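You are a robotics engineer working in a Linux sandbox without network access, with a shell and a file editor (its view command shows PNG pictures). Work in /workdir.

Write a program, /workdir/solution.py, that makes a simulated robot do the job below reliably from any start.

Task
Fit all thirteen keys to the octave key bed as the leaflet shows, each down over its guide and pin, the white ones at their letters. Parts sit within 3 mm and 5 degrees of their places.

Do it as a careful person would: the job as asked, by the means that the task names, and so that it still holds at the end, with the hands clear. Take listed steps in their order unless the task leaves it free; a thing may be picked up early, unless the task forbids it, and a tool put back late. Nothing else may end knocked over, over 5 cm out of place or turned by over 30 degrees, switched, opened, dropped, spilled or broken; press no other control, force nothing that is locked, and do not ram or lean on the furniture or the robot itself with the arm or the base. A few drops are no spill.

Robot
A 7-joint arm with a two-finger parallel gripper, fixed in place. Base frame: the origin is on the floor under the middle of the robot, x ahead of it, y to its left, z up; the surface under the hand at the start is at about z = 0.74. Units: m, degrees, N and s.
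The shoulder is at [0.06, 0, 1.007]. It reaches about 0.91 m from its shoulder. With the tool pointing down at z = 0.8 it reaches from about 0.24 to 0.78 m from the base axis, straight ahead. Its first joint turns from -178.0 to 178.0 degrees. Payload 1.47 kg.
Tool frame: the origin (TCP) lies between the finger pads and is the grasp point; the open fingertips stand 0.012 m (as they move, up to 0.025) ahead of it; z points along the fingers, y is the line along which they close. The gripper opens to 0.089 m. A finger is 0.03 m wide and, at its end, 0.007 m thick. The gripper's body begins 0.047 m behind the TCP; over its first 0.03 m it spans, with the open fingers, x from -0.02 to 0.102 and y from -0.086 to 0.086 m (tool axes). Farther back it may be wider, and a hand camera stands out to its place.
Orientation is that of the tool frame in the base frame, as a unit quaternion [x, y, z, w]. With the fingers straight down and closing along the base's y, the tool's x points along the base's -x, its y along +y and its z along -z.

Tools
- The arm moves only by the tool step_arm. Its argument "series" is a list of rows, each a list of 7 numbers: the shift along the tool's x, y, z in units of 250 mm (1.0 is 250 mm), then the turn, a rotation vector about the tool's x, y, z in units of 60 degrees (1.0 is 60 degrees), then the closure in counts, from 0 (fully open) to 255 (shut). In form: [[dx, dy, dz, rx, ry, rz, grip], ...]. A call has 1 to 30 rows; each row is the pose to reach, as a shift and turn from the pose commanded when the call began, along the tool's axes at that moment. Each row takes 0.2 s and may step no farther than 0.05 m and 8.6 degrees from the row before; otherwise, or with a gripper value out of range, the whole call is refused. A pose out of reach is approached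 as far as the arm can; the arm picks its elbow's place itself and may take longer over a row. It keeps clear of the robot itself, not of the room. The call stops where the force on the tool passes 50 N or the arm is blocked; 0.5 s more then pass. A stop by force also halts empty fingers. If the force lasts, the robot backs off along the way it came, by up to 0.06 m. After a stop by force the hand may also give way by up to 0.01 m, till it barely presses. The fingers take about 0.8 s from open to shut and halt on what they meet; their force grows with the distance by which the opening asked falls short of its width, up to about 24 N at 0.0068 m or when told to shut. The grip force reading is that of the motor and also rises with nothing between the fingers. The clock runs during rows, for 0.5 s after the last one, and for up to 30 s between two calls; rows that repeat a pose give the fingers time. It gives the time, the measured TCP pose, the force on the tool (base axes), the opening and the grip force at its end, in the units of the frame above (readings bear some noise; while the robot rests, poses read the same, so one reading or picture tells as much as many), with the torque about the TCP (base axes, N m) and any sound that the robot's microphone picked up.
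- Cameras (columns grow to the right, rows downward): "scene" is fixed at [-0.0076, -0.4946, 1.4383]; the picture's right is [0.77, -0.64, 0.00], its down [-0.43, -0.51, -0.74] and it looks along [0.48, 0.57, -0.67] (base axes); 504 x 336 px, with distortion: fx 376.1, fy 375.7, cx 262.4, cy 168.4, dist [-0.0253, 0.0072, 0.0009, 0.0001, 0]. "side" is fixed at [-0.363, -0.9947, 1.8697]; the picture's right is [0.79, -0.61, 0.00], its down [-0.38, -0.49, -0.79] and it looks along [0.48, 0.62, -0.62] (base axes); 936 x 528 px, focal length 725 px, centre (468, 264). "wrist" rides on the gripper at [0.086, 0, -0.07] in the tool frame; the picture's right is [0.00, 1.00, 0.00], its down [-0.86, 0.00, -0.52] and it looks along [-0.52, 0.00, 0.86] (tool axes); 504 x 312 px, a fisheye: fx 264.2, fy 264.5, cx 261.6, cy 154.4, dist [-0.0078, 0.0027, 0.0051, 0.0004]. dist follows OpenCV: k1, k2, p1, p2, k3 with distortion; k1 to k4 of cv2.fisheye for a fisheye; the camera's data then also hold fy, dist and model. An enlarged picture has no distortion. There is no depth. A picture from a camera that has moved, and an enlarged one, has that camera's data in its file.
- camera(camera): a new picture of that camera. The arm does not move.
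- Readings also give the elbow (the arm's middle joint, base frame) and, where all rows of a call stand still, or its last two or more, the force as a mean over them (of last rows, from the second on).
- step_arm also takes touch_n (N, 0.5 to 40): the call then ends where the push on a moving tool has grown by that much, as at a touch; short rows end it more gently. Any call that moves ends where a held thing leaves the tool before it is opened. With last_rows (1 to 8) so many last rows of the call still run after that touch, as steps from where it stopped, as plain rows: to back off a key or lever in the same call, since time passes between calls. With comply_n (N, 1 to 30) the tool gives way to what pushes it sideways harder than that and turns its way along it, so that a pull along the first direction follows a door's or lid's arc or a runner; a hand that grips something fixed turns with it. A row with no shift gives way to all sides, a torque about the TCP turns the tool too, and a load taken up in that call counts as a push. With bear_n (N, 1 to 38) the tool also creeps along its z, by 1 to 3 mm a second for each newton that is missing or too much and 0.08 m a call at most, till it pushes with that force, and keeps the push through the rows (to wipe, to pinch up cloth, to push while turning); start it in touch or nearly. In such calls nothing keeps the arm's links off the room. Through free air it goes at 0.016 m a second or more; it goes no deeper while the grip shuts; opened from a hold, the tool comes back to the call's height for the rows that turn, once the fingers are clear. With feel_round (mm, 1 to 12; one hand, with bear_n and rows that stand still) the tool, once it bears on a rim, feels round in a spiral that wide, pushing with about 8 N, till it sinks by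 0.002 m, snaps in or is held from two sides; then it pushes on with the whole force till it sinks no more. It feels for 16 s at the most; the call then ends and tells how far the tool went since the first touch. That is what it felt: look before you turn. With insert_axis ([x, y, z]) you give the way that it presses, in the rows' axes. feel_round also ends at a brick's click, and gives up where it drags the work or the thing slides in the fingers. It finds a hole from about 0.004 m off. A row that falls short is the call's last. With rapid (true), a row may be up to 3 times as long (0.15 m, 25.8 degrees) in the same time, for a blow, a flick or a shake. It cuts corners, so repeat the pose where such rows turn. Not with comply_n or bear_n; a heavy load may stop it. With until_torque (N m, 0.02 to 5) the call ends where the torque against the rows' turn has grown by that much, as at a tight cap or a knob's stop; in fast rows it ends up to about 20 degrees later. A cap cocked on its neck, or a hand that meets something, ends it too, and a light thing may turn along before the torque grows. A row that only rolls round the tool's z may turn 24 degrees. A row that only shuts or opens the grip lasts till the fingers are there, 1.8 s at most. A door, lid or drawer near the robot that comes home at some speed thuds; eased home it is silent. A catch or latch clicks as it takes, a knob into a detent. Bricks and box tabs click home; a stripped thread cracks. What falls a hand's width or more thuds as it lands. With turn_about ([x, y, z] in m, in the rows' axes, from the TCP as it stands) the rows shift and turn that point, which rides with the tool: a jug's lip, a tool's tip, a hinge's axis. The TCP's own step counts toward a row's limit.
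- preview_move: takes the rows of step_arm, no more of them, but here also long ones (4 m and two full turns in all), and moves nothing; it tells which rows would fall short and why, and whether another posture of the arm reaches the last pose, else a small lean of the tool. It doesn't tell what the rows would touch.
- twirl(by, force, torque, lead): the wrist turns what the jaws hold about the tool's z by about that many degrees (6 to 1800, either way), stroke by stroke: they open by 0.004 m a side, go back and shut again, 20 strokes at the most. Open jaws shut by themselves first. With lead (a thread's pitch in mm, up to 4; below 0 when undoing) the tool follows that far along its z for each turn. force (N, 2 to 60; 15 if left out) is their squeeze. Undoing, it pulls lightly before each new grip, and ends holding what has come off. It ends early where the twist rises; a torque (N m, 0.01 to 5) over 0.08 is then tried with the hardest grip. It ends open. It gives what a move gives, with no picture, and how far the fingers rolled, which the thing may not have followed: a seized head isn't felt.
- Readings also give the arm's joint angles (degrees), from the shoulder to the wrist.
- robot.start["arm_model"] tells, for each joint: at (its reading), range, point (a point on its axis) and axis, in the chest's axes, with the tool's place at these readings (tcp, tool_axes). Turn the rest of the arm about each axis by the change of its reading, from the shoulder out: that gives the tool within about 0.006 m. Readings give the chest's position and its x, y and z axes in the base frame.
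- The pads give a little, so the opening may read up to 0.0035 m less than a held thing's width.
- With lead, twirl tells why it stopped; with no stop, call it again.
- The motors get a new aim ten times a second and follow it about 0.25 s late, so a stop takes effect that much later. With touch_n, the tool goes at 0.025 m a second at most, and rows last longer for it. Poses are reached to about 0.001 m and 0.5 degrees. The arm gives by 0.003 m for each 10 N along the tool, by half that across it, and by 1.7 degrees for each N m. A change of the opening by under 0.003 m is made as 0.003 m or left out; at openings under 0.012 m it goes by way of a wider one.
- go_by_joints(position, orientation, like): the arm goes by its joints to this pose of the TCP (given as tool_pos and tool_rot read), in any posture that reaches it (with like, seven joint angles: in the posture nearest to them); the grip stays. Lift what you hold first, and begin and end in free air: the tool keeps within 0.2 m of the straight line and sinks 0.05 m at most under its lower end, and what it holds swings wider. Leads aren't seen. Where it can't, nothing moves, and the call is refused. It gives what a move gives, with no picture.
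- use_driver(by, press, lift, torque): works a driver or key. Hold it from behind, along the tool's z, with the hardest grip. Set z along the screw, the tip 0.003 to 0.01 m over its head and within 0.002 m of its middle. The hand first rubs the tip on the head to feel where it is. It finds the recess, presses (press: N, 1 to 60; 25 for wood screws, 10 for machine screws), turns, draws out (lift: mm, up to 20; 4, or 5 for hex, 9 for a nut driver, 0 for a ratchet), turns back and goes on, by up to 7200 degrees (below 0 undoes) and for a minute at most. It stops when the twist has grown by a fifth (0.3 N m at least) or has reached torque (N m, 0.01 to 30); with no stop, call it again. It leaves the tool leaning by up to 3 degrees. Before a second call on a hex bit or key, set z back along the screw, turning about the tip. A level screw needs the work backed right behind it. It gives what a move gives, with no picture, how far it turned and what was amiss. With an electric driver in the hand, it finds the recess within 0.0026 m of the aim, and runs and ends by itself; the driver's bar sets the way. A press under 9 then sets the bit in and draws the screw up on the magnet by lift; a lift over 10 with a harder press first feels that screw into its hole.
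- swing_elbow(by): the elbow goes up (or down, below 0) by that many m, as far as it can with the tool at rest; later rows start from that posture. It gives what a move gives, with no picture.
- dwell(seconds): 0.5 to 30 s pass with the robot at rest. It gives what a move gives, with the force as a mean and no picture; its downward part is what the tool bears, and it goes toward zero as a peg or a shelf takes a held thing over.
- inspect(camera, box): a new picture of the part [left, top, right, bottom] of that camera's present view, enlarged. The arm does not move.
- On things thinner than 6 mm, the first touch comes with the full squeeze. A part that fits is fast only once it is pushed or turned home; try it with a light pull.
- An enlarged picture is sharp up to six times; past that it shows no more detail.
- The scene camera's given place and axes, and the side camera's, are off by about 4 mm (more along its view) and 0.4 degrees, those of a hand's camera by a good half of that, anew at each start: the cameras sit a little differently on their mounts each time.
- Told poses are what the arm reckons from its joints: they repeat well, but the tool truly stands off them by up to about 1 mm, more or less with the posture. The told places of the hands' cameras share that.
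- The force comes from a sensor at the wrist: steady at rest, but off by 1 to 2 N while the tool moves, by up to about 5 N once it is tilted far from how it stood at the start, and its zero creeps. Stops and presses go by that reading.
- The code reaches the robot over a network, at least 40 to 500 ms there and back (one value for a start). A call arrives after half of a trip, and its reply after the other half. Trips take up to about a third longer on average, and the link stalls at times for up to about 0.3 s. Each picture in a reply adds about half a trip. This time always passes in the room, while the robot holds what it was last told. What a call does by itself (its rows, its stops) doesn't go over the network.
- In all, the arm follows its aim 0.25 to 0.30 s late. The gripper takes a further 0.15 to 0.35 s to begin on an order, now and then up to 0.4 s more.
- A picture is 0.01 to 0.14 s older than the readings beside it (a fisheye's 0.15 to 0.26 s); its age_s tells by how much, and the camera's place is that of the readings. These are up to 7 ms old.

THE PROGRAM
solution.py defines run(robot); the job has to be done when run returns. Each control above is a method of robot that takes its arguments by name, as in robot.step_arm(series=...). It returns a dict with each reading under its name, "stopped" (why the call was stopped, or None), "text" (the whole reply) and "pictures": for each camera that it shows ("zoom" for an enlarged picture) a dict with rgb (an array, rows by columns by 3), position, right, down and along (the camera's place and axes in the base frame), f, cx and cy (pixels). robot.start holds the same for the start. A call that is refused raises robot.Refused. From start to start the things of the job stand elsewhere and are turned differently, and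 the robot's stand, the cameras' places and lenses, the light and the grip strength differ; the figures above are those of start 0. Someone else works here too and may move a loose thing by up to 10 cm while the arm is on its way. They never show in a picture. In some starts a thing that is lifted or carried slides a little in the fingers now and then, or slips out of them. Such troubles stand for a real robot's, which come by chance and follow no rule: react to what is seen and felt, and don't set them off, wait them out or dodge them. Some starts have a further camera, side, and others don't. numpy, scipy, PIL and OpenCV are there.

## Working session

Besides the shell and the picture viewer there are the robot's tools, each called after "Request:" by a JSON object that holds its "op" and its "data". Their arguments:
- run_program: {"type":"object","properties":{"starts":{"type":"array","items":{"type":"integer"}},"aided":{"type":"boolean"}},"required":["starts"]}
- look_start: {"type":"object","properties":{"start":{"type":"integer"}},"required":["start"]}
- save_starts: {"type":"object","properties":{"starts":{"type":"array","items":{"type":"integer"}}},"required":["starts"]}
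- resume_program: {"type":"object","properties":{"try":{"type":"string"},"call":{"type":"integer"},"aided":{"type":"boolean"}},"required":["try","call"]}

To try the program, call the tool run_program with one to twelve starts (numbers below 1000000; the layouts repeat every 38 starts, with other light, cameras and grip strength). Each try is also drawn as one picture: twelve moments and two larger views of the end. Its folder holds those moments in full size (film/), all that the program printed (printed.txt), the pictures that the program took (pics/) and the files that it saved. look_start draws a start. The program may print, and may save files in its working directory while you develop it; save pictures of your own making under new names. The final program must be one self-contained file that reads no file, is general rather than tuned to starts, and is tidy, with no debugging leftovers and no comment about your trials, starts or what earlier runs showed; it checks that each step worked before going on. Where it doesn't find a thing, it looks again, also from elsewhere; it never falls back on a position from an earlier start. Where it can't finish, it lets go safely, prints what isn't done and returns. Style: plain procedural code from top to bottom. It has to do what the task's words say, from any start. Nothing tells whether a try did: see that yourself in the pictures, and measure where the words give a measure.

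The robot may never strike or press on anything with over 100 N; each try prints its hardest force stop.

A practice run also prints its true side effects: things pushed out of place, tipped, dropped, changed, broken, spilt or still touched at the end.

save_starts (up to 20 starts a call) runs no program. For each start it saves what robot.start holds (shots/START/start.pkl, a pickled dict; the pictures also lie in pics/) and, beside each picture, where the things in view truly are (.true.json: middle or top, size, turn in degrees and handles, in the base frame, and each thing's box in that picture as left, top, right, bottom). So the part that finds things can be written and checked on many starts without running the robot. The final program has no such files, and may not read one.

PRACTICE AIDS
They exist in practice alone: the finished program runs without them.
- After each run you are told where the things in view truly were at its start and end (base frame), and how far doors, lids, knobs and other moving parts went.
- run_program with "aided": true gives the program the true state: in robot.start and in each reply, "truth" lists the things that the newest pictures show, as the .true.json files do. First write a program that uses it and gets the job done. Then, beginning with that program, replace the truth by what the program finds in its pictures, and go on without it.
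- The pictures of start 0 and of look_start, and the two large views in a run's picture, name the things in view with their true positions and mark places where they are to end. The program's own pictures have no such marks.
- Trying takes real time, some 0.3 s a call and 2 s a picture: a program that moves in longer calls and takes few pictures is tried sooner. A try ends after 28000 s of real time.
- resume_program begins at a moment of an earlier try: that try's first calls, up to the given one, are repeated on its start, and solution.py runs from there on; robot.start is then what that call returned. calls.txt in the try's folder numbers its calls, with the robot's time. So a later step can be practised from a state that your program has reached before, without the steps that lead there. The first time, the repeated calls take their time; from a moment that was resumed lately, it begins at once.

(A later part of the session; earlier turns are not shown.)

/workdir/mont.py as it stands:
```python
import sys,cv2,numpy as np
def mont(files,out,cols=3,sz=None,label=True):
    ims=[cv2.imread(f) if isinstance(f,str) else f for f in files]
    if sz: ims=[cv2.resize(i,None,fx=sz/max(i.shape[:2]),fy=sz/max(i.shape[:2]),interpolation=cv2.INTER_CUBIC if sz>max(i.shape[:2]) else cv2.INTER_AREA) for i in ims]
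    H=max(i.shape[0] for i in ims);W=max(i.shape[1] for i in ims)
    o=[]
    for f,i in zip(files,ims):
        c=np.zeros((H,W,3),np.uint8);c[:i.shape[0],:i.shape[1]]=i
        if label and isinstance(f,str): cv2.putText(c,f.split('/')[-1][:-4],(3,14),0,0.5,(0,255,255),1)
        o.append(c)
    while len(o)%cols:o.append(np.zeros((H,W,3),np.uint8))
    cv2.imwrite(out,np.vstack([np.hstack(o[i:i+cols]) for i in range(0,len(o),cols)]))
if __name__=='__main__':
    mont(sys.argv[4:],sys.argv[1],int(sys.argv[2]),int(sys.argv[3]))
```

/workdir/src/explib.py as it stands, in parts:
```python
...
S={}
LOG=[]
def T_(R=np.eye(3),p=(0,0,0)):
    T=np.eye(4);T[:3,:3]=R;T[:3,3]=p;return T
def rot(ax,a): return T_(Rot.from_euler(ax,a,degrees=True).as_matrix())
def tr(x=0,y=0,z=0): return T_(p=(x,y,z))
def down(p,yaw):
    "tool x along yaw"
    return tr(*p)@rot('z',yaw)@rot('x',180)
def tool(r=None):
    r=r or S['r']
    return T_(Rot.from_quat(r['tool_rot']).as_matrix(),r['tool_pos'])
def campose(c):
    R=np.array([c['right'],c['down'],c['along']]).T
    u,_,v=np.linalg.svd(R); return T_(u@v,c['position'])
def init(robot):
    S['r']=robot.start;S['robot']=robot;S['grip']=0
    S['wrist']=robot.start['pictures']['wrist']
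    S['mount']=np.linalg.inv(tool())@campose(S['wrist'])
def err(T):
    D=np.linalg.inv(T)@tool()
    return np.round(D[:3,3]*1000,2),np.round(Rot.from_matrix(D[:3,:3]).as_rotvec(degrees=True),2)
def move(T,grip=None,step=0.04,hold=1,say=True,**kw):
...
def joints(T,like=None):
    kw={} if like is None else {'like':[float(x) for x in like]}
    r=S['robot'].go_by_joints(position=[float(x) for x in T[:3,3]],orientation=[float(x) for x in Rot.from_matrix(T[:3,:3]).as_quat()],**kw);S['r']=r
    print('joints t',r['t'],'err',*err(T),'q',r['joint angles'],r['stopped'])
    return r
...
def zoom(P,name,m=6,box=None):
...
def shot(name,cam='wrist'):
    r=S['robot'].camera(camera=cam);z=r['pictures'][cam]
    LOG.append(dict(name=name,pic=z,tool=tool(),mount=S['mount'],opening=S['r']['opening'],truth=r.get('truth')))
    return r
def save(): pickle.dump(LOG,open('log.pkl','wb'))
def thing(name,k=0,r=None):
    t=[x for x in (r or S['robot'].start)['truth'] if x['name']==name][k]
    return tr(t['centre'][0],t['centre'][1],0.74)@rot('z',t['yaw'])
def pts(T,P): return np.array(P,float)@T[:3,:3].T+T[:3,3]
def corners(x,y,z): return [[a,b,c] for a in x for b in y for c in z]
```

```bash
cd /workdir; cut -c1-150 runs/005_start5/printed.txt | sed 's/ F .*//' | head -52; ls runs/005_start5; python3 -c "
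import pickle,cv2
from mont import mont
L=pickle.load(open('runs/005_start5/log.pkl','rb'))
print([l['name'] for l in L])
d={l['name']:l['pic']['rgb'][:,:,::-1] for l in L}
mont([d[k] for k in ['bed0','pins','guides','sguides','sharp key4_0','sharp key4_-90']],'tmp/m.png',3)
"
```

```text
joints t 3.6 err [0.  0.  0.4] [0.11 0.   0.  ] q [3.7, -15.6, -0.8, 131.0, -0.1, 64.6, 3.1] None
move t 5.2 err [ 0.1   0.19 -0.27] [-0.13 -0.08  0.09] q [3.1, -16.0, 0.1, 146.9, -2.4, 29.2, 5.2]
move t 6.5 err [ 0.26  0.29 -0.43] [-0.13 -0.08  0.09] q [3.1, -16.0, 0.1, 147.0, -2.4, 29.1, 5.2]
bed0 [137, 34, 376, 265] 476.8 264.3 263.8 (504, 504, 3)
bedq0 [150, 146, 270, 259] 985.3 470.8 48.0 (504, 504, 3)
bedq1 [255, 142, 372, 259] 1010.5 26.6 51.0 (504, 504, 3)
bedq2 [143, 36, 267, 166] 887.1 473.7 461.9 (504, 504, 3)
bedq3 [250, 36, 372, 162] 924.0 51.6 475.6 (504, 504, 3)
move t 10.6 err [ 0.   -0.5   0.27] [ 0.23  0.23 -0.34] q [3.4, 6.6, -0.9, 118.4, 0.4, 54.8, 2.0]
move t 11.9 err [-0.3  -0.2   0.17] [-0.23  0.11  0.11] q [3.6, 6.7, -0.9, 118.2, -0.2, 55.1, 2.9]
bed1 [114, 31, 400, 252] 381.9 262.0 277.7 (504, 504, 3)
move t 15.0 err [ 0.17 -0.02 -0.73] [ 0.37 -0.18 -0.  ] q [4.0, 3.3, 4.0, 122.1, -0.2, 55.0, -51.8]
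move t 16.3 err [0.49 0.14 0.07] [-0.1  -0.06  0.1 ] q [4.1, 3.1, 4.1, 122.6, -0.5, 54.3, -51.5]
bed2 [95, 0, 408, 272] 320.4 273.5 288.4 (504, 504, 3)
move t 19.4 err [-0.24 -0.59  0.16] [-0.45 -0.05 -0.42] q [0.3, -1.4, 0.9, 126.2, 10.4, 60.0, -124.7]
move t 20.7 err [-0.17 -0.31  0.18] [0.12 0.12 0.3 ] q [0.4, -0.9, 1.0, 125.5, 10.1, 60.7, -123.8]
bed3 [116, 0, 425, 284] 326.1 232.5 277.4 (504, 504, 3)
move t 23.3 err [-0.67  0.18 -0.43] [ 0.09 -0.13 -0.08] q [3.5, -10.5, 2.2, 137.5, 0.4, 52.9, -154.7]
move t 24.6 err [-0.26  0.14 -0.23] [ 0.11 -0.02  0.04] q [3.5, -10.5, 2.2, 137.6, 0.4, 52.9, -154.6]
bed4 [96, 0, 394, 267] 340.5 288.2 295.3 (504, 504, 3)
move t 28.2 err [ 0.27 -0.18  0.33] [ 0.33  0.29 -0.14] q [7.7, 9.6, 11.8, 117.2, -16.6, 62.1, -51.7]
move t 29.5 err [ 0.15 -0.46  0.47] [-0.25  0.09 -0.07] q [7.8, 9.3, 11.8, 117.6, -17.0, 61.7, -51.3]
bed5 [90, 16, 399, 242] 334.9 288.4 299.8 (504, 504, 3)
move t 33.2 err [-0.48  0.66 -1.19] [-0.11 -0.34  0.23] q [1.2, 8.4, 1.3, 109.8, -0.3, 62.1, 2.8]
move t 34.4 err [-0.08 -0.54  0.81] [-0.34  0.23  0.11] q [1.4, 8.3, 1.4, 110.4, -0.6, 61.2, 3.1]
bed6 [134, 47, 381, 244] 466.8 261.6 271.9 (504, 504, 3)
move t 37.7 err [ 0.69 -0.32 -0.33] [ 0.07  0.09 -0.2 ] q [0.6, 0.9, -3.7, 125.2, 0.1, 53.8, 66.6]
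move t 38.9 err [-0.28  0.29 -0.13] [ 0.07  0.09 -0.36] q [0.6, 0.7, -3.7, 125.4, 0.0, 53.8, 66.6]
bed7 [132, 3, 425, 265] 350.1 214.5 294.6 (504, 504, 3)
move t 42.2 err [-1.07  0.29  0.27] [-0.58 -0.09  0.27] q [-1.1, -9.0, -0.3, 136.1, 0.6, 53.2, 138.5]
move t 43.5 err [ 0.14 -0.52 -0.83] [0.07 0.15 0.27] q [-1.2, -9.3, -0.2, 136.3, -0.3, 53.1, 139.1]
bed8 [110, 0, 425, 273] 318.2 239.1 286.9 (504, 504, 3)
move t 46.3 err [-0.76  0.6  -0.17] [ 0.3   0.12 -0.28] q [5.4, 0.1, 7.3, 125.6, -22.7, 60.7, 114.7]
move t 47.5 err [ 0.46 -0.4   0.27] [0.02 0.12 0.33] q [5.3, 0.5, 7.2, 125.1, -22.6, 60.9, 115.1]
bed9 [132, 33, 383, 268] 449.4 261.5 260.9 (504, 504, 3)
move t 51.4 err [-0.7  0.1  0.1] [ 0.34 -0.23 -0.  ] q [6.4, -4.3, -3.6, 143.0, 0.2, 41.4, 2.6]
move t 52.6 err [0.2 0.2 0.1] [-0.34  0.11  0.  ] q [6.4, -4.3, -3.4, 143.1, -0.8, 41.2, 3.7]
move t 53.9 err [0.1 0.  0. ] [ 0.46 -0.23 -0.  ] q [6.4, -4.2, -3.6, 142.9, 0.2, 41.4, 2.7]
move t 55.1 err [ 0.  -0.2  0. ] [-0.34  0.11  0.  ] q [6.5, -4.4, -3.4, 143.1, -0.8, 41.2, 3.8]
move t 57.1 err [ 0.1 -0.3  0.2] [0.11 0.34 0.  ] q [6.4, -1.0, -3.5, 144.5, 0.1, 36.1, 2.8]
move t 58.5 err [ 0.2 -0.4  0.1] [-0.11 -0.34 -0.  ] q [6.4, -0.6, -3.4, 143.9, -0.2, 37.1, 3.1]
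move t 59.8 err [-0.6  0.8  0.1] [0.11 0.34 0.  ] q [6.3, -1.1, -3.6, 144.7, 0.1, 36.1, 2.7]
move t 61.0 err [ 0.  -0.3  0.2] [-0.11 -0.46 -0.  ] q [6.4, -0.6, -3.4, 143.9, -0.2, 37.1, 3.1]
move t 62.2 err [ 0.2  0.1 -0.8] [ 0.11  0.34 -0.1 ] q [6.4, -1.0, -3.5, 144.4, 0.1, 36.3, 2.8]
move t 63.5 err [-0.6 -0.1  0.5] [-0.   -0.11 -0.2 ] q [6.4, -0.7, -3.4, 144.2, -0.1, 36.6, 3.0]
move t 64.8 err [ 0.6 -0.5  0.2] [ 0.   -0.11 -0.  ] q [6.3, -4.1, -3.4, 142.8, -0.4, 41.3, 3.3]
move t 66.0 err [ 0.1  0.6 -0.5] [ 0.   -0.11 -0.  ] q [6.3, -4.3, -3.5, 142.9, -0.4, 41.5, 3.1]
move t 67.3 err [-0.8  0.3  0.5] [ 0.   -0.11 -0.  ] q [6.3, -4.3, -3.4, 143.1, -0.4, 41.3, 3.2]
move t 70.8 err [-0.34 -1.   -0.63] [0.13 0.09 0.22] q [-0.3, 11.8, -9.0, 130.6, 36.7, 48.1, 53.7]
pins [105, 101, 195, 191] 1175.1 806.7 296.0 (504, 504, 3)
guides [355, 97, 469, 171] 768.7 -284.5 329.9 (504, 504, 3)
sguides [274, 96, 362, 174] 1399.8 -66.3 362.6 (504, 504, 3)
calls.txt
film
film.png
log.pkl
pics
printed.txt
solution.py
['bed0', 'bedq0', 'bedq1', 'bedq2', 'bedq3', 'bed1', 'bed2', 'bed3', 'bed4', 'bed5', 'bed6', 'bed7', 'bed8', 'bed9', 'side', 'pins', 'guides', 'sguides', 'a note key0_0', 'a note key0_-90', 'a note key0_-150', 'sharp key3_0', 'sharp key4_0', 'sharp key4_-90', 'sharp key4_-150']
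```

View /workdir/tmp/m.png

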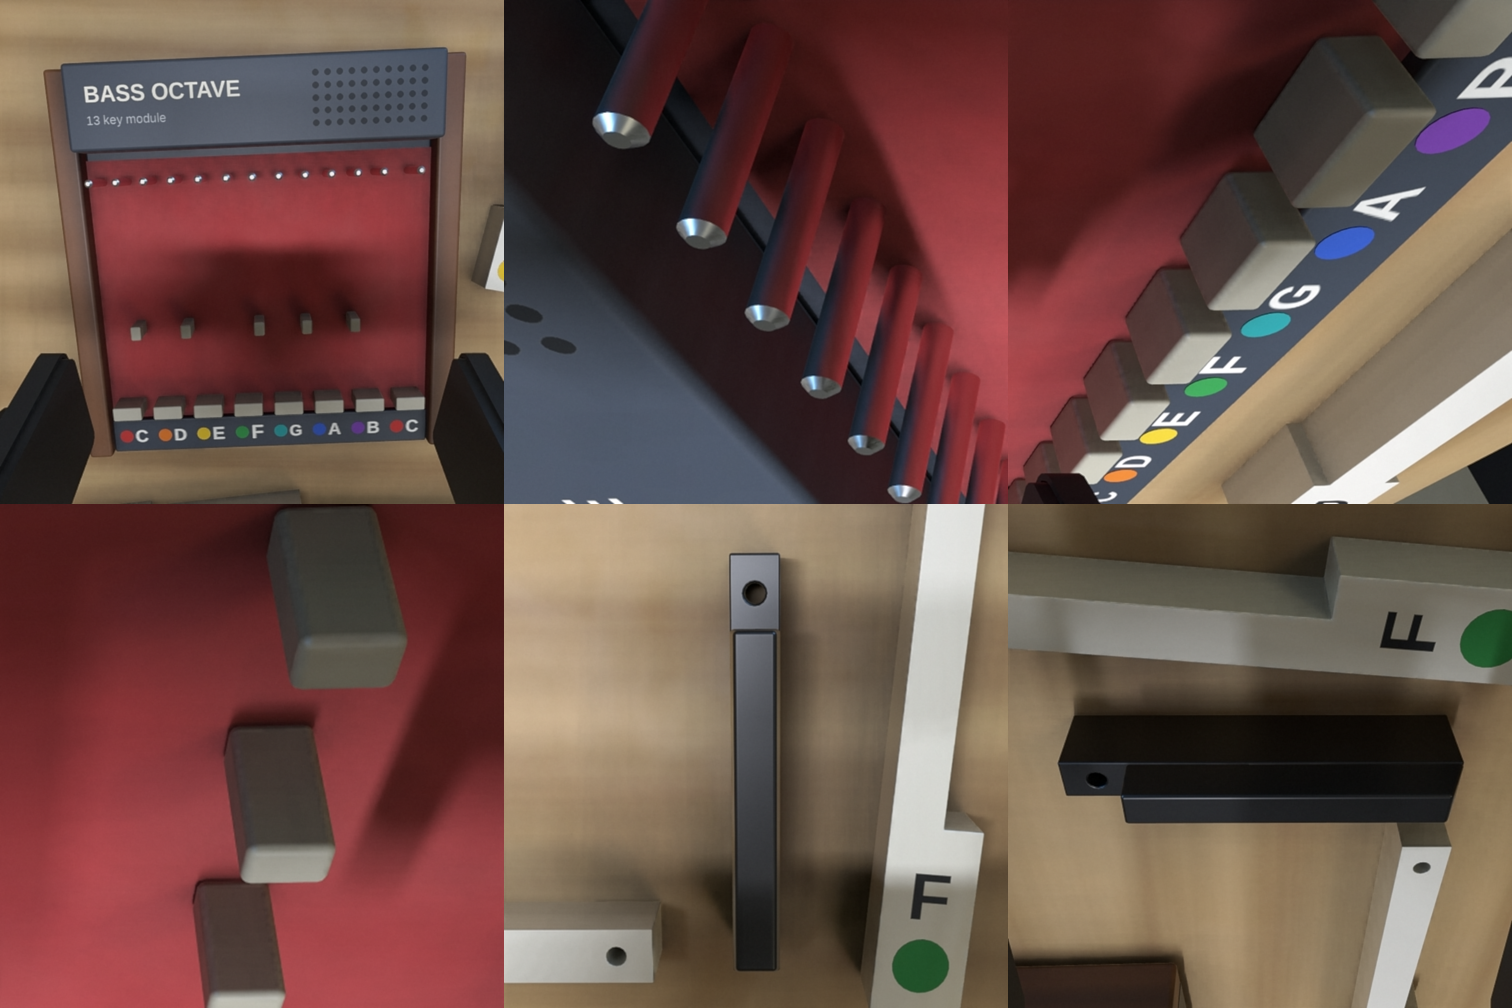

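```bash
cd /workdir; cat > /tmp/e.py <<'E'
def raw(d=(0,0,0),w=(0,0,0),n=1,hold=1,**kw):
    rows=[[x*k/n/0.25 for x in d]+[x*k/n/60 for x in w]+[S['grip']] for k in range(1,n+1)]
    rows+=[rows[-1]]*hold
    S['cmd']=S['cmd']@T_(Rot.from_rotvec(w,degrees=True).as_matrix(),d)
    S['r']=S['robot'].step_arm(series=rows,**kw)
    print('raw',np.array(d)*1000,w,'err',*err(S['cmd']),S['r']['joint angles'])
def run(robot):
    init(robot)
    T=down((0.45,0.02,0.87),0)
    joints(T,[0,0,0,110,0,70,0]);S['cmd']=T
    raw((0,0.03,0),(0,0,10),3)
    for k in range(2):
        S['r']=robot.dwell(seconds=1);print('dwell',*err(S['cmd']))
    for k in range(2): raw()
    for sg in (1,-1):
        for k in range(5): raw((0.0002*sg,0,0))
    for sg in (1,-1):
        for k in range(5): raw((0,0.0002*sg,0))
    for sg in (1,-1):
        for k in range(5): raw(w=(0,0,0.1*sg))
    for k in range(6): raw((0,0,0.004))
    raw((0,0,-0.024),n=2)
    raw((0,0,0.024),n=10)
    raw((0,0,-0.024),n=10)
    raw((0,0,0.024),n=2,touch_n=5)
    raw((0,0,-0.024),n=1)
    raw((0,0,0.024),n=1)
    raw((0,0,-0.024),n=1,hold=8)
    raw((0,0,0.024),n=1,hold=8)
    T=down((0.47,-0.32,0.80),-30)
    move(tr(z=0.08)@T)
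    for g in (0,100,150,170,190,220,255):
        move(T,grip=g,hold=5,say=False)
        r=move(tr(z=-0.06)@T,touch_n=2,step=0.005,say=False)
        print('grip',g,r['opening'],r['gripper_force'],r['tool_pos'],r['contact_force'],r['stopped'])
        if g in (150,190): print(r['text'])
        move(T,say=False)
        if g in (0,150,190,220,255): shot(f'fing{g}')
    sc=campose(robot.start['pictures']['scene'])
    for nm,k,y,z,g in (('f note key',0,-0.047,0.02-0.008+0.022,150),('sharp key',4,0,0.031-0.009+0.023,185)):
        K=thing(nm,k)
        G=K@tr(0,y,z)@rot('z',90)@rot('x',180)
        move(tr(z=0.08)@G,grip=g)
        move(tr(z=0.02)@G);move(G,touch_n=4)
        move(G,grip=255,hold=6)
        shot(nm+'gripped')
        move(tr(z=0.1)@G)
        shot(nm+'held')
        zoom(None,nm+'heldzoom',box=[150,0,370,312])
        H=np.linalg.inv(G)@K
        move(tr(z=0.3)@G)
        p=np.array([0.36,-0.33,1.2]);zz=sc[:3,3]-p;zz/=np.linalg.norm(zz)
        xx=np.cross(zz,[0,0,1.]);xx/=np.linalg.norm(xx)
        V=T_(np.array([xx,np.cross(zz,xx),zz]).T,p)
        for j,VV in enumerate((V,V@rot('y',25))):
            try: joints(VV)
            except robot.Refused as e: print(e);continue
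            c=robot.start['pictures']['scene']
            L=0.075 if 'note' in nm else 0.051
            for i,ys in enumerate(((-L,L),(-L,-L+.055))):
                Q=pts(np.linalg.inv(sc)@tool()@H,corners((-.012,.012),ys,(0,.02)))
                uv=Q[:,:2]/Q[:,2:]*c['f']+[c['cx'],c['cy']]
                box=[int(x) for x in np.r_[uv.min(0)-10,uv.max(0)+10]]
                r=robot.inspect(camera='scene',box=box)
                LOG.append(dict(name=f'{nm}under{j}{i}',pic=r['pictures']['zoom'],tool=tool(),H=H))
        joints(tr(z=0.25)@G,[-30,0,0,110,0,70,-30])
        move(tr(z=0.02)@G);move(G,touch_n=3);move(tool(),grip=g,hold=4);move(tr(z=0.1)@G)
    save()
E
cat src/explib.py /tmp/e.py > solution.py
```

```text
(no output)
```

Request:
{"op": "run_program", "data": {"starts": [5], "aided": true}}

```text
start 5: the program ran to its end; ended at 167 s after 109 calls; force stops 0; side effects: none; picture: runs/006_start5/film.png
truly, at the start (base frame, m): octave key bed middle [0.498, 0.022, 0.762], turned -88.0 degrees; low c note key middle [0.308, -0.1, 0.75], turned 180.0 degrees; d note key middle [0.322, 0.071, 0.75], turned -173.0 degrees; e note key middle [0.557, -0.132, 0.75], turned -100.0 degrees; f note key middle [0.371, -0.246, 0.75], turned -95.0 degrees; g note key middle [0.491, 0.213, 0.75], turned -91.0 degrees; a note key middle [0.565, -0.236, 0.75], turned -83.0 degrees; b note key middle [0.428, 0.342, 0.75], turned -92.0 degrees; high c note key middle [0.637, 0.305, 0.75], turned -86.0 degrees; sharp key middle [0.549, 0.26, 0.755], turned -95.0 degrees; sharp key middle [0.345, 0.277, 0.755], turned 127.0 degrees; sharp key middle [0.578, -0.189, 0.755], turned -95.0 degrees; sharp key middle [0.64, -0.306, 0.755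], turned -116.0 degrees; sharp key middle [0.359, -0.201, 0.755], turned -90.0 degrees; key module leaflet middle [0.812, 0.014, 0.873], turned -81.0 degrees
truly, at the end (base frame, m): octave key bed middle [0.498, 0.022, 0.762], turned -88.0 degrees; low c note key middle [0.308, -0.1, 0.75], turned 180.0 degrees; d note key middle [0.322, 0.071, 0.75], turned -173.0 degrees; e note key middle [0.557, -0.132, 0.75], turned -100.0 degrees; f note key middle [0.371, -0.246, 0.75], turned -95.0 degrees; g note key middle [0.491, 0.213, 0.75], turned -91.0 degrees; a note key middle [0.565, -0.236, 0.75], turned -83.0 degrees; b note key middle [0.428, 0.342, 0.75], turned -92.0 degrees; high c note key middle [0.637, 0.305, 0.75], turned -86.0 degrees; sharp key middle [0.549, 0.26, 0.755], turned -95.0 degrees; sharp key middle [0.345, 0.277, 0.755], turned 127.0 degrees; sharp key middle [0.578, -0.189, 0.755], turned -95.0 degrees; sharp key middle [0.64, -0.306, 0.755], turned -116.0 degrees; sharp key middle [0.358, -0.202, 0.755], turned -90.0 degrees
truly, parts that move: notebook cover turns from 0 (shut) to 178 (open) degrees: -0 at the start, -0 to -0 on the way, -0 at the end
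-0.92  0.68 -0.8 ] [0.24 0.33 0.39] q [-21.5, -24.8, -16.9, 122.1, -6.7, 81.6, -30.6] F [-0.4, 0.4, -0.1] op 0.0223 27.9 None
it found no way there; nothing moved
it found no way there; nothing moved
joints t 136.7 err [ 0.12 -0.01  0.3 ] [-0.11  0.   -0.19] q [-43.8, -23.4, 1.1, 130.4, 0.4, 72.9, -38.0] None
move t 139.0 err [-0.2  -0.29  0.1 ] [ 0.   -0.    0.27] q [-41.9, -1.2, -0.6, 151.8, 0.0, 29.4, -37.2] F [0.1, 0.1, -0.2] op 0.0223 27.7 None
move t 140.8 err [-0.19 -0.09 -0.4 ] [ 0.    0.   -0.19] q [-41.7, 2.5, -0.7, 152.1, 0.0, 25.4, -37.7] F [-0.1, 0.1, -0.2] op 0.0223 28.3 None
move t 143.0 err [-0.1   0.01 -0.1 ] [0. 0. 0.] q [-41.8, 2.5, -0.7, 152.1, 0.0, 25.5, -37.7] F [-0.1, 0.1, 0.1] op 0.0367 0.0 None
move t 144.7 err [ 0.41 -0.14 -0.3 ] [ 0.    0.   -0.19] q [-41.1, -13.5, -1.3, 147.7, -0.4, 45.8, -37.3] F [-0.2, 0.3, 0.1] op 0.0367 0.2 None
move t 146.2 err [-0.4  0.5  0.1] [ 0.34 -0.    0.23] q [-36.7, -11.8, 2.7, 147.8, 1.1, 44.2, -34.8] F [-0.7, 0.1, 0.1] op 0.0247 0.1 None
move t 147.6 err [ 0.5 -0.2  0.5] [-0.23 -0.11  0.23] q [-36.4, -2.7, 2.7, 151.1, -0.2, 31.6, -33.4] F [-0.2, 0.3, 0.2] op 0.0247 0.0 None
move t 149.5 err [ 0.   0.7 -0.4] [ 0.34  0.23 -0.34] q [-36.5, 0.8, 2.4, 151.4, 0.6, 27.7, -34.9] F [-0.3, 0.2, 0.1] op 0.0247 0.0 None
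move t 151.8 err [ 0.3  0.2 -0.3] [-0.23 -0.11  0.23] q [-36.3, 0.8, 2.5, 151.5, -0.5, 27.7, -33.2] F [0.0, 0.1, 0.4] op 0.0113 28.1 None
move t 153.9 err [-0.1 -1.   0. ] [-0.23 -0.11  0.23] q [-39.6, -14.6, 5.9, 146.6, 1.7, 47.9, -34.9] F [-0.2, 0.2, 0.2] op 0.0113 28.0 None
sharp keyheldzoom [150, 0, 370, 312] 348.2 254.8 248.4 (504, 504, 3)
move t 157.0 err [-0.9  0.4  0.2] [ 0.23  0.   -0.34] q [-38.1, -22.9, 3.1, 120.0, 1.4, 83.0, -35.7] F [-0.1, 0.2, 0.0] op 0.0113 27.8 None
it found no way there; nothing moved
it found no way there; nothing moved
joints t 158.8 err [-0.1  0.1 -0.4] [0.23 0.11 0.23] q [-30.8, -23.1, -2.8, 128.3, -0.9, 74.8, -32.8] None
move t 161.1 err [-0.7  0.3  1. ] [-0.23  0.   -0.34] q [-29.4, -2.8, -4.6, 151.3, -0.8, 31.4, -33.6] F [-0.2, 0.1, 0.0] op 0.0113 27.6 None
move t 162.9 err [-0.5  0.7 -0.4] [-0.23 -0.11  0.23] q [-29.3, 0.8, -4.6, 151.5, -0.3, 27.6, -33.5] F [-0.3, 0.2, 0.0] op 0.0113 27.8 None
move t 165.1 err [ 0. -0.  0.] [0. 0. 0.] q [-29.3, 0.7, -4.6, 151.5, -0.3, 27.7, -33.5] F [-0.1, 0.2, 0.2] op 0.024 0.0 None
move t 166.7 err [ 1.1  0.4 -0.1] [0.23 0.11 0.23] q [-29.0, -14.2, -4.9, 146.2, -1.3, 48.0, -32.7] F [-0.3, 0.0, 0.2] op 0.024 0.1 None
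```

```bash
cd /workdir; cut -c1-170 runs/006_start5/printed.txt | sed 's/  */ /g' | head -90; python3 -c "
import pickle,cv2
from mont import mont
L=pickle.load(open('runs/006_start5/log.pkl','rb'))
print([l['name'] for l in L])
d={l['name']:l['pic']['rgb'][:,:,::-1] for l in L}
mont([d[k] for k in ['f note keygripped','f note keyheld','sharp keygripped','sharp keyheld','fing255','fing0']],'tmp/m.png',3)
"
```

```text
joints t 3.6 err [-0.2 0.4 0.5] [ 0. -0.23 -0. ] q [3.9, -6.6, -1.0, 141.7, -0.2, 45.2, 3.0] None
raw [ 0. 30. 0.] (0, 0, 10) err [-0.48 0.19 0.2 ] [-0.02 -0.23 -0.24] [1.3, -6.8, -2.8, 141.8, -0.4, 45.2, 8.7]
dwell [-0.51 -0.01 0.2 ] [-0.02 -0.23 -0.24]
dwell [-0.51 -0.01 0.2 ] [-0.02 -0.23 -0.24]
raw [0 0 0] (0, 0, 0) err [-0.51 -0.01 0.2 ] [-0.02 -0.23 -0.24] [1.4, -6.8, -2.8, 141.8, -0.4, 45.2, 8.7]
raw [0 0 0] (0, 0, 0) err [-0.51 -0.01 0.2 ] [-0.02 -0.23 -0.24] [1.4, -6.8, -2.8, 141.8, -0.4, 45.2, 8.7]
raw [0.2 0. 0. ] (0, 0, 0) err [0.36 0.31 0.3 ] [-0.02 -0.23 -0.24] [1.3, -6.6, -2.8, 141.6, -0.4, 45.2, 8.6]
raw [0.2 0. 0. ] (0, 0, 0) err [0.05 0.23 0.3 ] [-0.02 -0.23 -0.24] [1.3, -6.6, -2.8, 141.6, -0.4, 45.2, 8.6]
raw [0.2 0. 0. ] (0, 0, 0) err [-0.15 0.23 0.3 ] [-0.02 -0.23 -0.24] [1.3, -6.6, -2.8, 141.6, -0.4, 45.2, 8.6]
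raw [0.2 0. 0. ] (0, 0, 0) err [-0.35 0.23 0.3 ] [-0.02 -0.23 -0.24] [1.3, -6.6, -2.8, 141.6, -0.4, 45.2, 8.6]
raw [0.2 0. 0. ] (0, 0, 0) err [-0.55 0.23 0.3 ] [-0.02 -0.23 -0.24] [1.3, -6.6, -2.8, 141.6, -0.4, 45.2, 8.6]
raw [-0.2 0. 0. ] (0, 0, 0) err [-0.35 0.23 0.3 ] [-0.02 -0.23 -0.24] [1.3, -6.6, -2.8, 141.6, -0.4, 45.2, 8.6]
raw [-0.2 0. 0. ] (0, 0, 0) err [-0.15 0.23 0.3 ] [-0.02 -0.23 -0.24] [1.3, -6.6, -2.8, 141.6, -0.4, 45.2, 8.6]
raw [-0.2 0. 0. ] (0, 0, 0) err [0.05 0.23 0.3 ] [-0.02 -0.23 -0.24] [1.3, -6.6, -2.8, 141.6, -0.4, 45.2, 8.6]
raw [-0.2 0. 0. ] (0, 0, 0) err [0.25 0.23 0.3 ] [-0.02 -0.23 -0.24] [1.3, -6.6, -2.8, 141.6, -0.4, 45.2, 8.6]
raw [-0.2 0. 0. ] (0, 0, 0) err [0.45 0.23 0.3 ] [-0.02 -0.23 -0.24] [1.3, -6.6, -2.8, 141.6, -0.4, 45.2, 8.6]
raw [0. 0.2 0. ] (0, 0, 0) err [0.45 0.03 0.3 ] [-0.02 -0.23 -0.24] [1.3, -6.6, -2.8, 141.6, -0.4, 45.2, 8.6]
raw [0. 0.2 0. ] (0, 0, 0) err [ 0.45 -0.17 0.3 ] [-0.02 -0.23 -0.24] [1.3, -6.6, -2.8, 141.6, -0.4, 45.2, 8.6]
raw [0. 0.2 0. ] (0, 0, 0) err [ 0.45 -0.37 0.3 ] [-0.02 -0.23 -0.24] [1.3, -6.6, -2.8, 141.6, -0.4, 45.2, 8.6]
raw [0. 0.2 0. ] (0, 0, 0) err [0.14 0.6 0.4 ] [-0.02 -0.23 -0.24] [1.3, -6.7, -2.9, 141.7, -0.4, 45.2, 8.5]
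raw [0. 0.2 0. ] (0, 0, 0) err [0.23 0.28 0.3 ] [-0.02 -0.23 -0.24] [1.3, -6.7, -2.9, 141.7, -0.5, 45.2, 8.5]
raw [ 0. -0.2 0. ] (0, 0, 0) err [0.23 0.48 0.3 ] [-0.02 -0.23 -0.24] [1.3, -6.7, -2.9, 141.7, -0.5, 45.2, 8.5]
raw [ 0. -0.2 0. ] (0, 0, 0) err [0.23 0.68 0.3 ] [-0.02 -0.23 -0.24] [1.3, -6.7, -2.9, 141.7, -0.5, 45.2, 8.5]
raw [ 0. -0.2 0. ] (0, 0, 0) err [ 0.53 -0.29 0.3 ] [-0.02 -0.23 -0.24] [1.3, -6.6, -2.8, 141.6, -0.4, 45.2, 8.6]
raw [ 0. -0.2 0. ] (0, 0, 0) err [0.45 0.03 0.3 ] [-0.02 -0.23 -0.24] [1.3, -6.6, -2.8, 141.6, -0.4, 45.2, 8.6]
raw [ 0. -0.2 0. ] (0, 0, 0) err [0.45 0.23 0.3 ] [-0.02 -0.23 -0.24] [1.3, -6.6, -2.8, 141.6, -0.4, 45.2, 8.6]
raw [0 0 0] (0, 0, 0.1) err [0.45 0.23 0.3 ] [-0.02 -0.23 -0.34] [1.3, -6.6, -2.8, 141.6, -0.4, 45.2, 8.6]
raw [0 0 0] (0, 0, 0.1) err [0.45 0.22 0.4 ] [-0.02 -0.23 0.13] [1.3, -6.6, -2.8, 141.6, -0.4, 45.2, 9.1]
raw [0 0 0] (0, 0, 0.1) err [0.45 0.22 0.4 ] [-0.02 -0.23 0.03] [1.3, -6.6, -2.8, 141.6, -0.4, 45.2, 9.1]
raw [0 0 0] (0, 0, 0.1) err [0.45 0.22 0.3 ] [-0.02 -0.23 -0.07] [1.3, -6.6, -2.8, 141.6, -0.4, 45.2, 9.1]
raw [0 0 0] (0, 0, 0.1) err [0.45 0.22 0.3 ] [-0.02 -0.23 -0.17] [1.3, -6.6, -2.8, 141.6, -0.4, 45.2, 9.1]
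raw [0 0 0] (0, 0, -0.1) err [0.45 0.22 0.3 ] [-0.02 -0.23 -0.07] [1.3, -6.6, -2.8, 141.6, -0.4, 45.2, 9.1]
raw [0 0 0] (0, 0, -0.1) err [0.45 0.22 0.4 ] [-0.02 -0.23 0.03] [1.3, -6.6, -2.8, 141.6, -0.4, 45.2, 9.1]
raw [0 0 0] (0, 0, -0.1) err [0.45 0.22 0.4 ] [-0.02 -0.23 0.13] [1.3, -6.6, -2.8, 141.6, -0.4, 45.2, 9.1]
raw [0 0 0] (0, 0, -0.1) err [0.45 0.23 0.3 ] [-0.02 -0.23 0.23] [1.3, -6.6, -2.8, 141.6, -0.4, 45.2, 9.1]
raw [0 0 0] (0, 0, -0.1) err [0.45 0.23 0.3 ] [-0.02 -0.23 0.33] [1.3, -6.6, -2.8, 141.6, -0.4, 45.2, 9.1]
raw [0. 0. 4.] (0, 0, 0) err [-0.13 -0.18 0.1 ] [-0.02 -0.23 0.33] [1.3, -6.3, -2.8, 142.0, -0.4, 44.5, 9.1]
raw [0. 0. 4.] (0, 0, 0) err [ 0.02 0.1 -0.2 ] [-0.02 -0.23 0.33] [1.3, -5.7, -2.8, 142.1, -0.4, 43.8, 9.1]
raw [0. 0. 4.] (0, 0, 0) err [ 0.26 -0.25 0.1 ] [-0.02 -0.23 0.33] [1.3, -5.2, -2.8, 142.4, -0.3, 43.0, 9.1]
raw [0. 0. 4.] (0, 0, 0) err [ 0.39 -0.07 0.2 ] [-0.02 -0.23 0.33] [1.3, -4.7, -2.8, 142.6, -0.3, 42.3, 9.1]
raw [0. 0. 4.] (0, 0, 0) err [0.31 0.05 0. ] [-0.02 -0.23 0.33] [1.3, -4.2, -2.8, 142.8, -0.3, 41.6, 9.0]
raw [0. 0. 4.] (0, 0, 0) err [-0.28 -0.46 0.7 ] [-0.02 -0.23 -0.13] [1.4, -3.7, -2.8, 143.3, -0.3, 40.6, 8.6]
raw [ 0. 0. -24.] (0, 0, 0) err [-0.09 -0.49 -0.1 ] [-0.01 -0.11 -0.13] [1.3, -6.8, -2.7, 141.8, -0.4, 45.1, 8.7]
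raw [ 0. 0. 24.] (0, 0, 0) err [-0.63 -0.09 0.1 ] [-0.01 -0.11 -0.13] [1.3, -3.9, -2.8, 143.3, -0.3, 40.7, 8.5]
raw [ 0. 0. -24.] (0, 0, 0) err [-0.48 0.19 -0.1 ] [-0.01 -0.11 -0.13] [1.3, -6.9, -2.7, 141.9, -0.4, 45.1, 8.6]
raw [ 0. 0. 24.] (0, 0, 0) err [-0.36 0.27 0.1 ] [-0.01 -0.11 -0.13] [1.3, -3.8, -2.8, 143.3, -0.3, 40.7, 8.5]
raw [ 0. 0. -24.] (0, 0, 0) err [-0.46 -0.32 0.2 ] [-0.01 -0.11 -0.13] [1.2, -6.8, -2.7, 141.8, -0.4, 45.1, 8.7]
raw [ 0. 0. 24.] (0, 0, 0) err [-0.54 0.4 0.4 ] [-0.02 -0.23 -0.13] [1.2, -3.8, -2.7, 143.3, -0.2, 40.6, 8.5]
raw [ 0. 0. -24.] (0, 0, 0) err [-0.15 -0.28 0.4 ] [-0.01 -0.11 -0.13] [1.2, -6.8, -2.6, 141.8, -0.4, 45.1, 8.7]
raw [ 0. 0. 24.] (0, 0, 0) err [-0.48 0.19 -0.4 ] [-0.01 -0.11 -0.13] [1.2, -3.9, -2.7, 143.3, -0.3, 40.7, 8.5]
move t 76.3 err [-0.02 0.36 -0.1 ] [ 0.11 -0.03 0.13] q [-19.5, 15.9, -19.9, 112.9, 6.9, 52.4, -12.8] F [0.1, 0.0, 0.5] op 0.0888 0.0 None
grip 0 0.0888 0.1 [0.4695, -0.3208, 0.7523] [-0.2, 0.5, 1.4] stopped in row 11: the force on the tool changed by as much as was asked; the commanded pose now lies on the 
grip 100 0.054 0.0 [0.4702, -0.3198, 0.7622] [-0.6, 0.7, 1.5] stopped in row 9: the force on the tool changed by as much as was asked; the commanded pose now lies on the 
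grip 150 0.0367 0.0 [0.4693, -0.3203, 0.7645] [-0.2, 0.9, 1.4] stopped in row 9: the force on the tool changed by as much as was asked; the commanded pose now lies on the
t: 94.3
tool_pos: [0.4693, -0.3203, 0.7645]
tool_rot: [0.965, -0.261, -0.002, -0.001]
contact_force: [-0.2, 0.9, 1.4]
ft_torque: [-0.04, 0.0, 0.01]
opening: 0.0367
gripper_force: 0.0
joint angles: [-22.1, 28.4, -16.3, 116.6, 12.9, 36.9, -16.8]
elbow: [0.2241, -0.0831, 1.2409]
joints allow a turn about the tool's z of: [220.0, -210.0]
chest position: [-0.0, 0.0001, 1.0071]
chest axes: [[1.0, 0.0, 0.0], [0.0, 1.0, 0.0], [0.0, 0.0, 1.0]]
stopped in row 9: the force on the tool changed by as much as was asked; the commanded pose now lies on the row's line, as far along as the tool got
grip 170 0.03 0.1 [0.4692, -0.3205, 0.7651] [-0.6, 0.4, 0.9] stopped in row 9: the force on the tool changed by as much as was asked; the commanded pose now lies on the r
grip 190 0.0228 0.0 [0.4694, -0.3202, 0.7654] [-0.2, 0.1, 0.9] stopped in row 9: the force on the tool changed by as much as was asked; the commanded pose now lies on the
t: 106.7
tool_pos: [0.4694, -0.3202, 0.7654]
tool_rot: [0.966, -0.258, 0.001, 0.0]
contact_force: [-0.2, 0.1, 0.9]
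ft_torque: [0.0, 0.01, 0.0]
opening: 0.0228
gripper_force: 0.0
joint angles: [-22.3, 28.1, -16.2, 116.9, 12.8, 36.5, -17.0]
elbow: [0.2229, -0.0831, 1.2419]
joints allow a turn about the tool's z of: [220.0, -210.0]
chest position: [-0.0, 0.0001, 1.0071]
chest axes: [[1.0, 0.0, 0.0], [0.0, 1.0, 0.0], [0.0, 0.0, 1.0]]
stopped in row 9: the force on the tool changed by as much as was asked; the commanded pose now lies on the row's line, as far along as the tool got
grip 220 0.012 0.1 [0.4701, -0.3206, 0.7652] [-0.4, 0.2, 1.0] stopped in row 9: the force on the tool changed by as much as was asked; the commanded pose now lies on the 
grip 255 0.0 22.4 [0.4698, -0.32, 0.7644] [-0.4, -0.1, 1.2] stopped in row 9: the force on the tool changed by as much as was asked; the commanded pose now lies on the ro
move t 123.7 err [-0.21 -0.39 1. ] [-0. -0.11 0.27] q [-22.6, -11.5, -20.0, 149.2, -5.9, 41.8, -32.6] F [-0.2, 0.2, 0.4] op 0.0367 0.1 None
move t 125.2 err [ 0.06 0.39 -0.7 ] [ 0.35 0.21 -0.19] q [-21.3, -1.3, -21.5, 151.6, -0.1, 29.7, -37.9] F [-0.3, 0.1, 0.5] op 0.0367 0.1 None
move t 127.1 err [0.34 0.17 0.4 ] [-0.11 0. -0.19] q [-21.0, 2.9, -21.0, 152.1, 2.4, 25.2, -39.4] F [0.0, 0.0, 0.3] op 0.0367 0.0 None
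move t 129.3 err [0.24 0.18 0.3 ] [-0.11 0. 0.27] q [-21.0, 2.9, -21.0, 152.1, 2.4, 25.1, -38.9] F [-0.2, 0.0, 0.4] op 0.0223 28.0 None
move t 131.4 err [-0.22 -0.49 0. ] [-0.12 -0.22 -0.19] q [-21.9, -14.4, -20.4, 147.7, -7.2, 46.2, -32.0] F [-0.3, 0.0, -0.2] op 0.0223 28.1 None
f note keyheldzoom [150, 0, 370, 312] 348.2 254.8 248.4 (504, 504, 3)
['fing0', 'fing150', 'fing190', 'fing220', 'fing255', 'f note keygripped', 'f note keyheld', 'f note keyheldzoom', 'sharp keygripped', 'sharp keyheld', 'sharp keyheldzoom']
```

View /workdir/tmp/m.png

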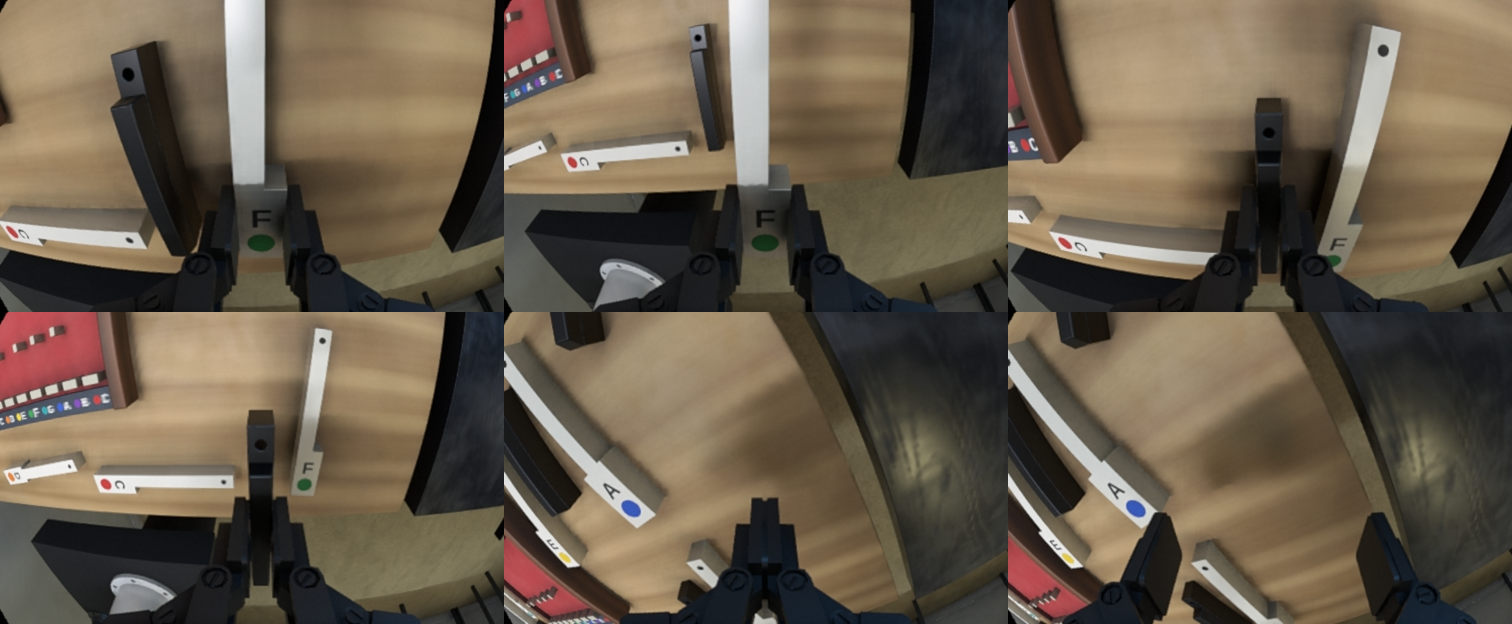

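```bash
cd /workdir; cat > /tmp/g.py <<'E'
import sys; sys.path.insert(0,'/workdir'); sys.path.insert(0,'/workdir/src')
from explib import *
from mont import mont
L=pickle.load(open('runs/005_start5/log.pkl','rb'))
d={l['name']:l for l in L}
B=tr(0.498,0.022,0.74)@rot('z',-88)
def proj(pic,P):
    Q=pts(np.linalg.inv(campose(pic)),P.reshape(-1,3));return (Q[:,:2]/Q[:,2:]*pic['f']+[pic['cx'],pic['cy']]).reshape(P.shape[:-1]+(2,))
X,Y=np.meshgrid(np.arange(-120,120.1,.5),np.arange(120,-120.1,-.5))
cost=[];imgs=[]
zs=np.arange(0,50,1.)
for z in zs:
    P=pts(B,np.stack([X,Y,0*X+z],-1).reshape(-1,3)/1000).reshape(X.shape+(3,))
    st=[]
    for i in range(10):
        p=d[f'bed{i}']['pic'];uv=proj(p,P).astype('f4')
        st.append(cv2.remap(p['rgb'],uv[...,0],uv[...,1],cv2.INTER_LINEAR))
    imgs.append(np.median(st,0).astype(np.uint8)[:,:,::-1])
    l=np.log(np.array(st,'f4')+8); l=np.array([a-cv2.GaussianBlur(a,(0,0),4) for a in l])
    cost.append((l.mean(0)**2).sum(-1))
cost=np.array(cost)
def best(x0,x1,y0,y1,nm):
    m=(X>x0)&(X<x1)&(Y>y0)&(Y<y1);c=cost[:,m].mean(1);print(nm,zs[np.argmax(c)],np.round(c/c.max(),1)[::2])
best(-90,90,-108,-96,'strip');best(-90,90,-92,-80,'guides');best(-75,60,-45,-28,'sguides');best(-85,85,48,60,'pins');best(-90,90,75,105,'block');best(103,115,-90,40,'cheek');best(92,103,-70,40,'cheek in')
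mont([imgs[12],imgs[24],imgs[33]],'tmp/m.png',3)
E
python3 /tmp/g.py
```

```text
strip 27.0 [0.2 0.2 0.2 0.4 0.3 0.3 0.4 0.4 0.3 0.3 0.3 0.4 0.5 0.9 0.9 0.5 0.3 0.2
 0.1 0.1 0.1 0.1 0.1 0.1 0.1]
guides 37.0 [0.1 0.1 0.1 0.1 0.1 0.1 0.2 0.2 0.2 0.2 0.2 0.4 0.4 0.4 0.4 0.5 0.5 0.7
 1.  0.8 0.4 0.2 0.3 0.2 0.2]
sguides 37.0 [0.1 0.1 0.1 0.1 0.1 0.1 0.1 0.1 0.1 0.2 0.2 0.2 0.2 0.2 0.2 0.2 0.3 0.6
 0.9 0.9 0.5 0.3 0.1 0.1 0.1]
pins 46.0 [0.1 0.1 0.1 0.1 0.1 0.1 0.1 0.1 0.1 0.1 0.1 0.2 0.2 0.2 0.2 0.2 0.2 0.2
 0.2 0.2 0.3 0.3 0.6 1.  0.5]
block 45.0 [0.3 0.3 0.3 0.3 0.3 0.4 0.3 0.3 0.3 0.3 0.3 0.3 0.4 0.4 0.3 0.3 0.4 0.4
 0.3 0.3 0.4 0.4 0.9 0.7 0.4]
cheek 6.0 [0.9 0.9 0.9 1.  0.9 0.7 0.5 0.4 0.6 0.4 0.5 0.3 0.3 0.3 0.3 0.3 0.3 0.3
 0.3 0.3 0.3 0.2 0.2 0.2 0.3]
cheek in 24.0 [0.3 0.3 0.3 0.3 0.3 0.4 0.3 0.2 0.2 0.2 0.3 0.7 1.  0.8 0.6 0.6 0.3 0.2
 0.1 0.1 0.  0.1 0.1 0.1 0.1]
```

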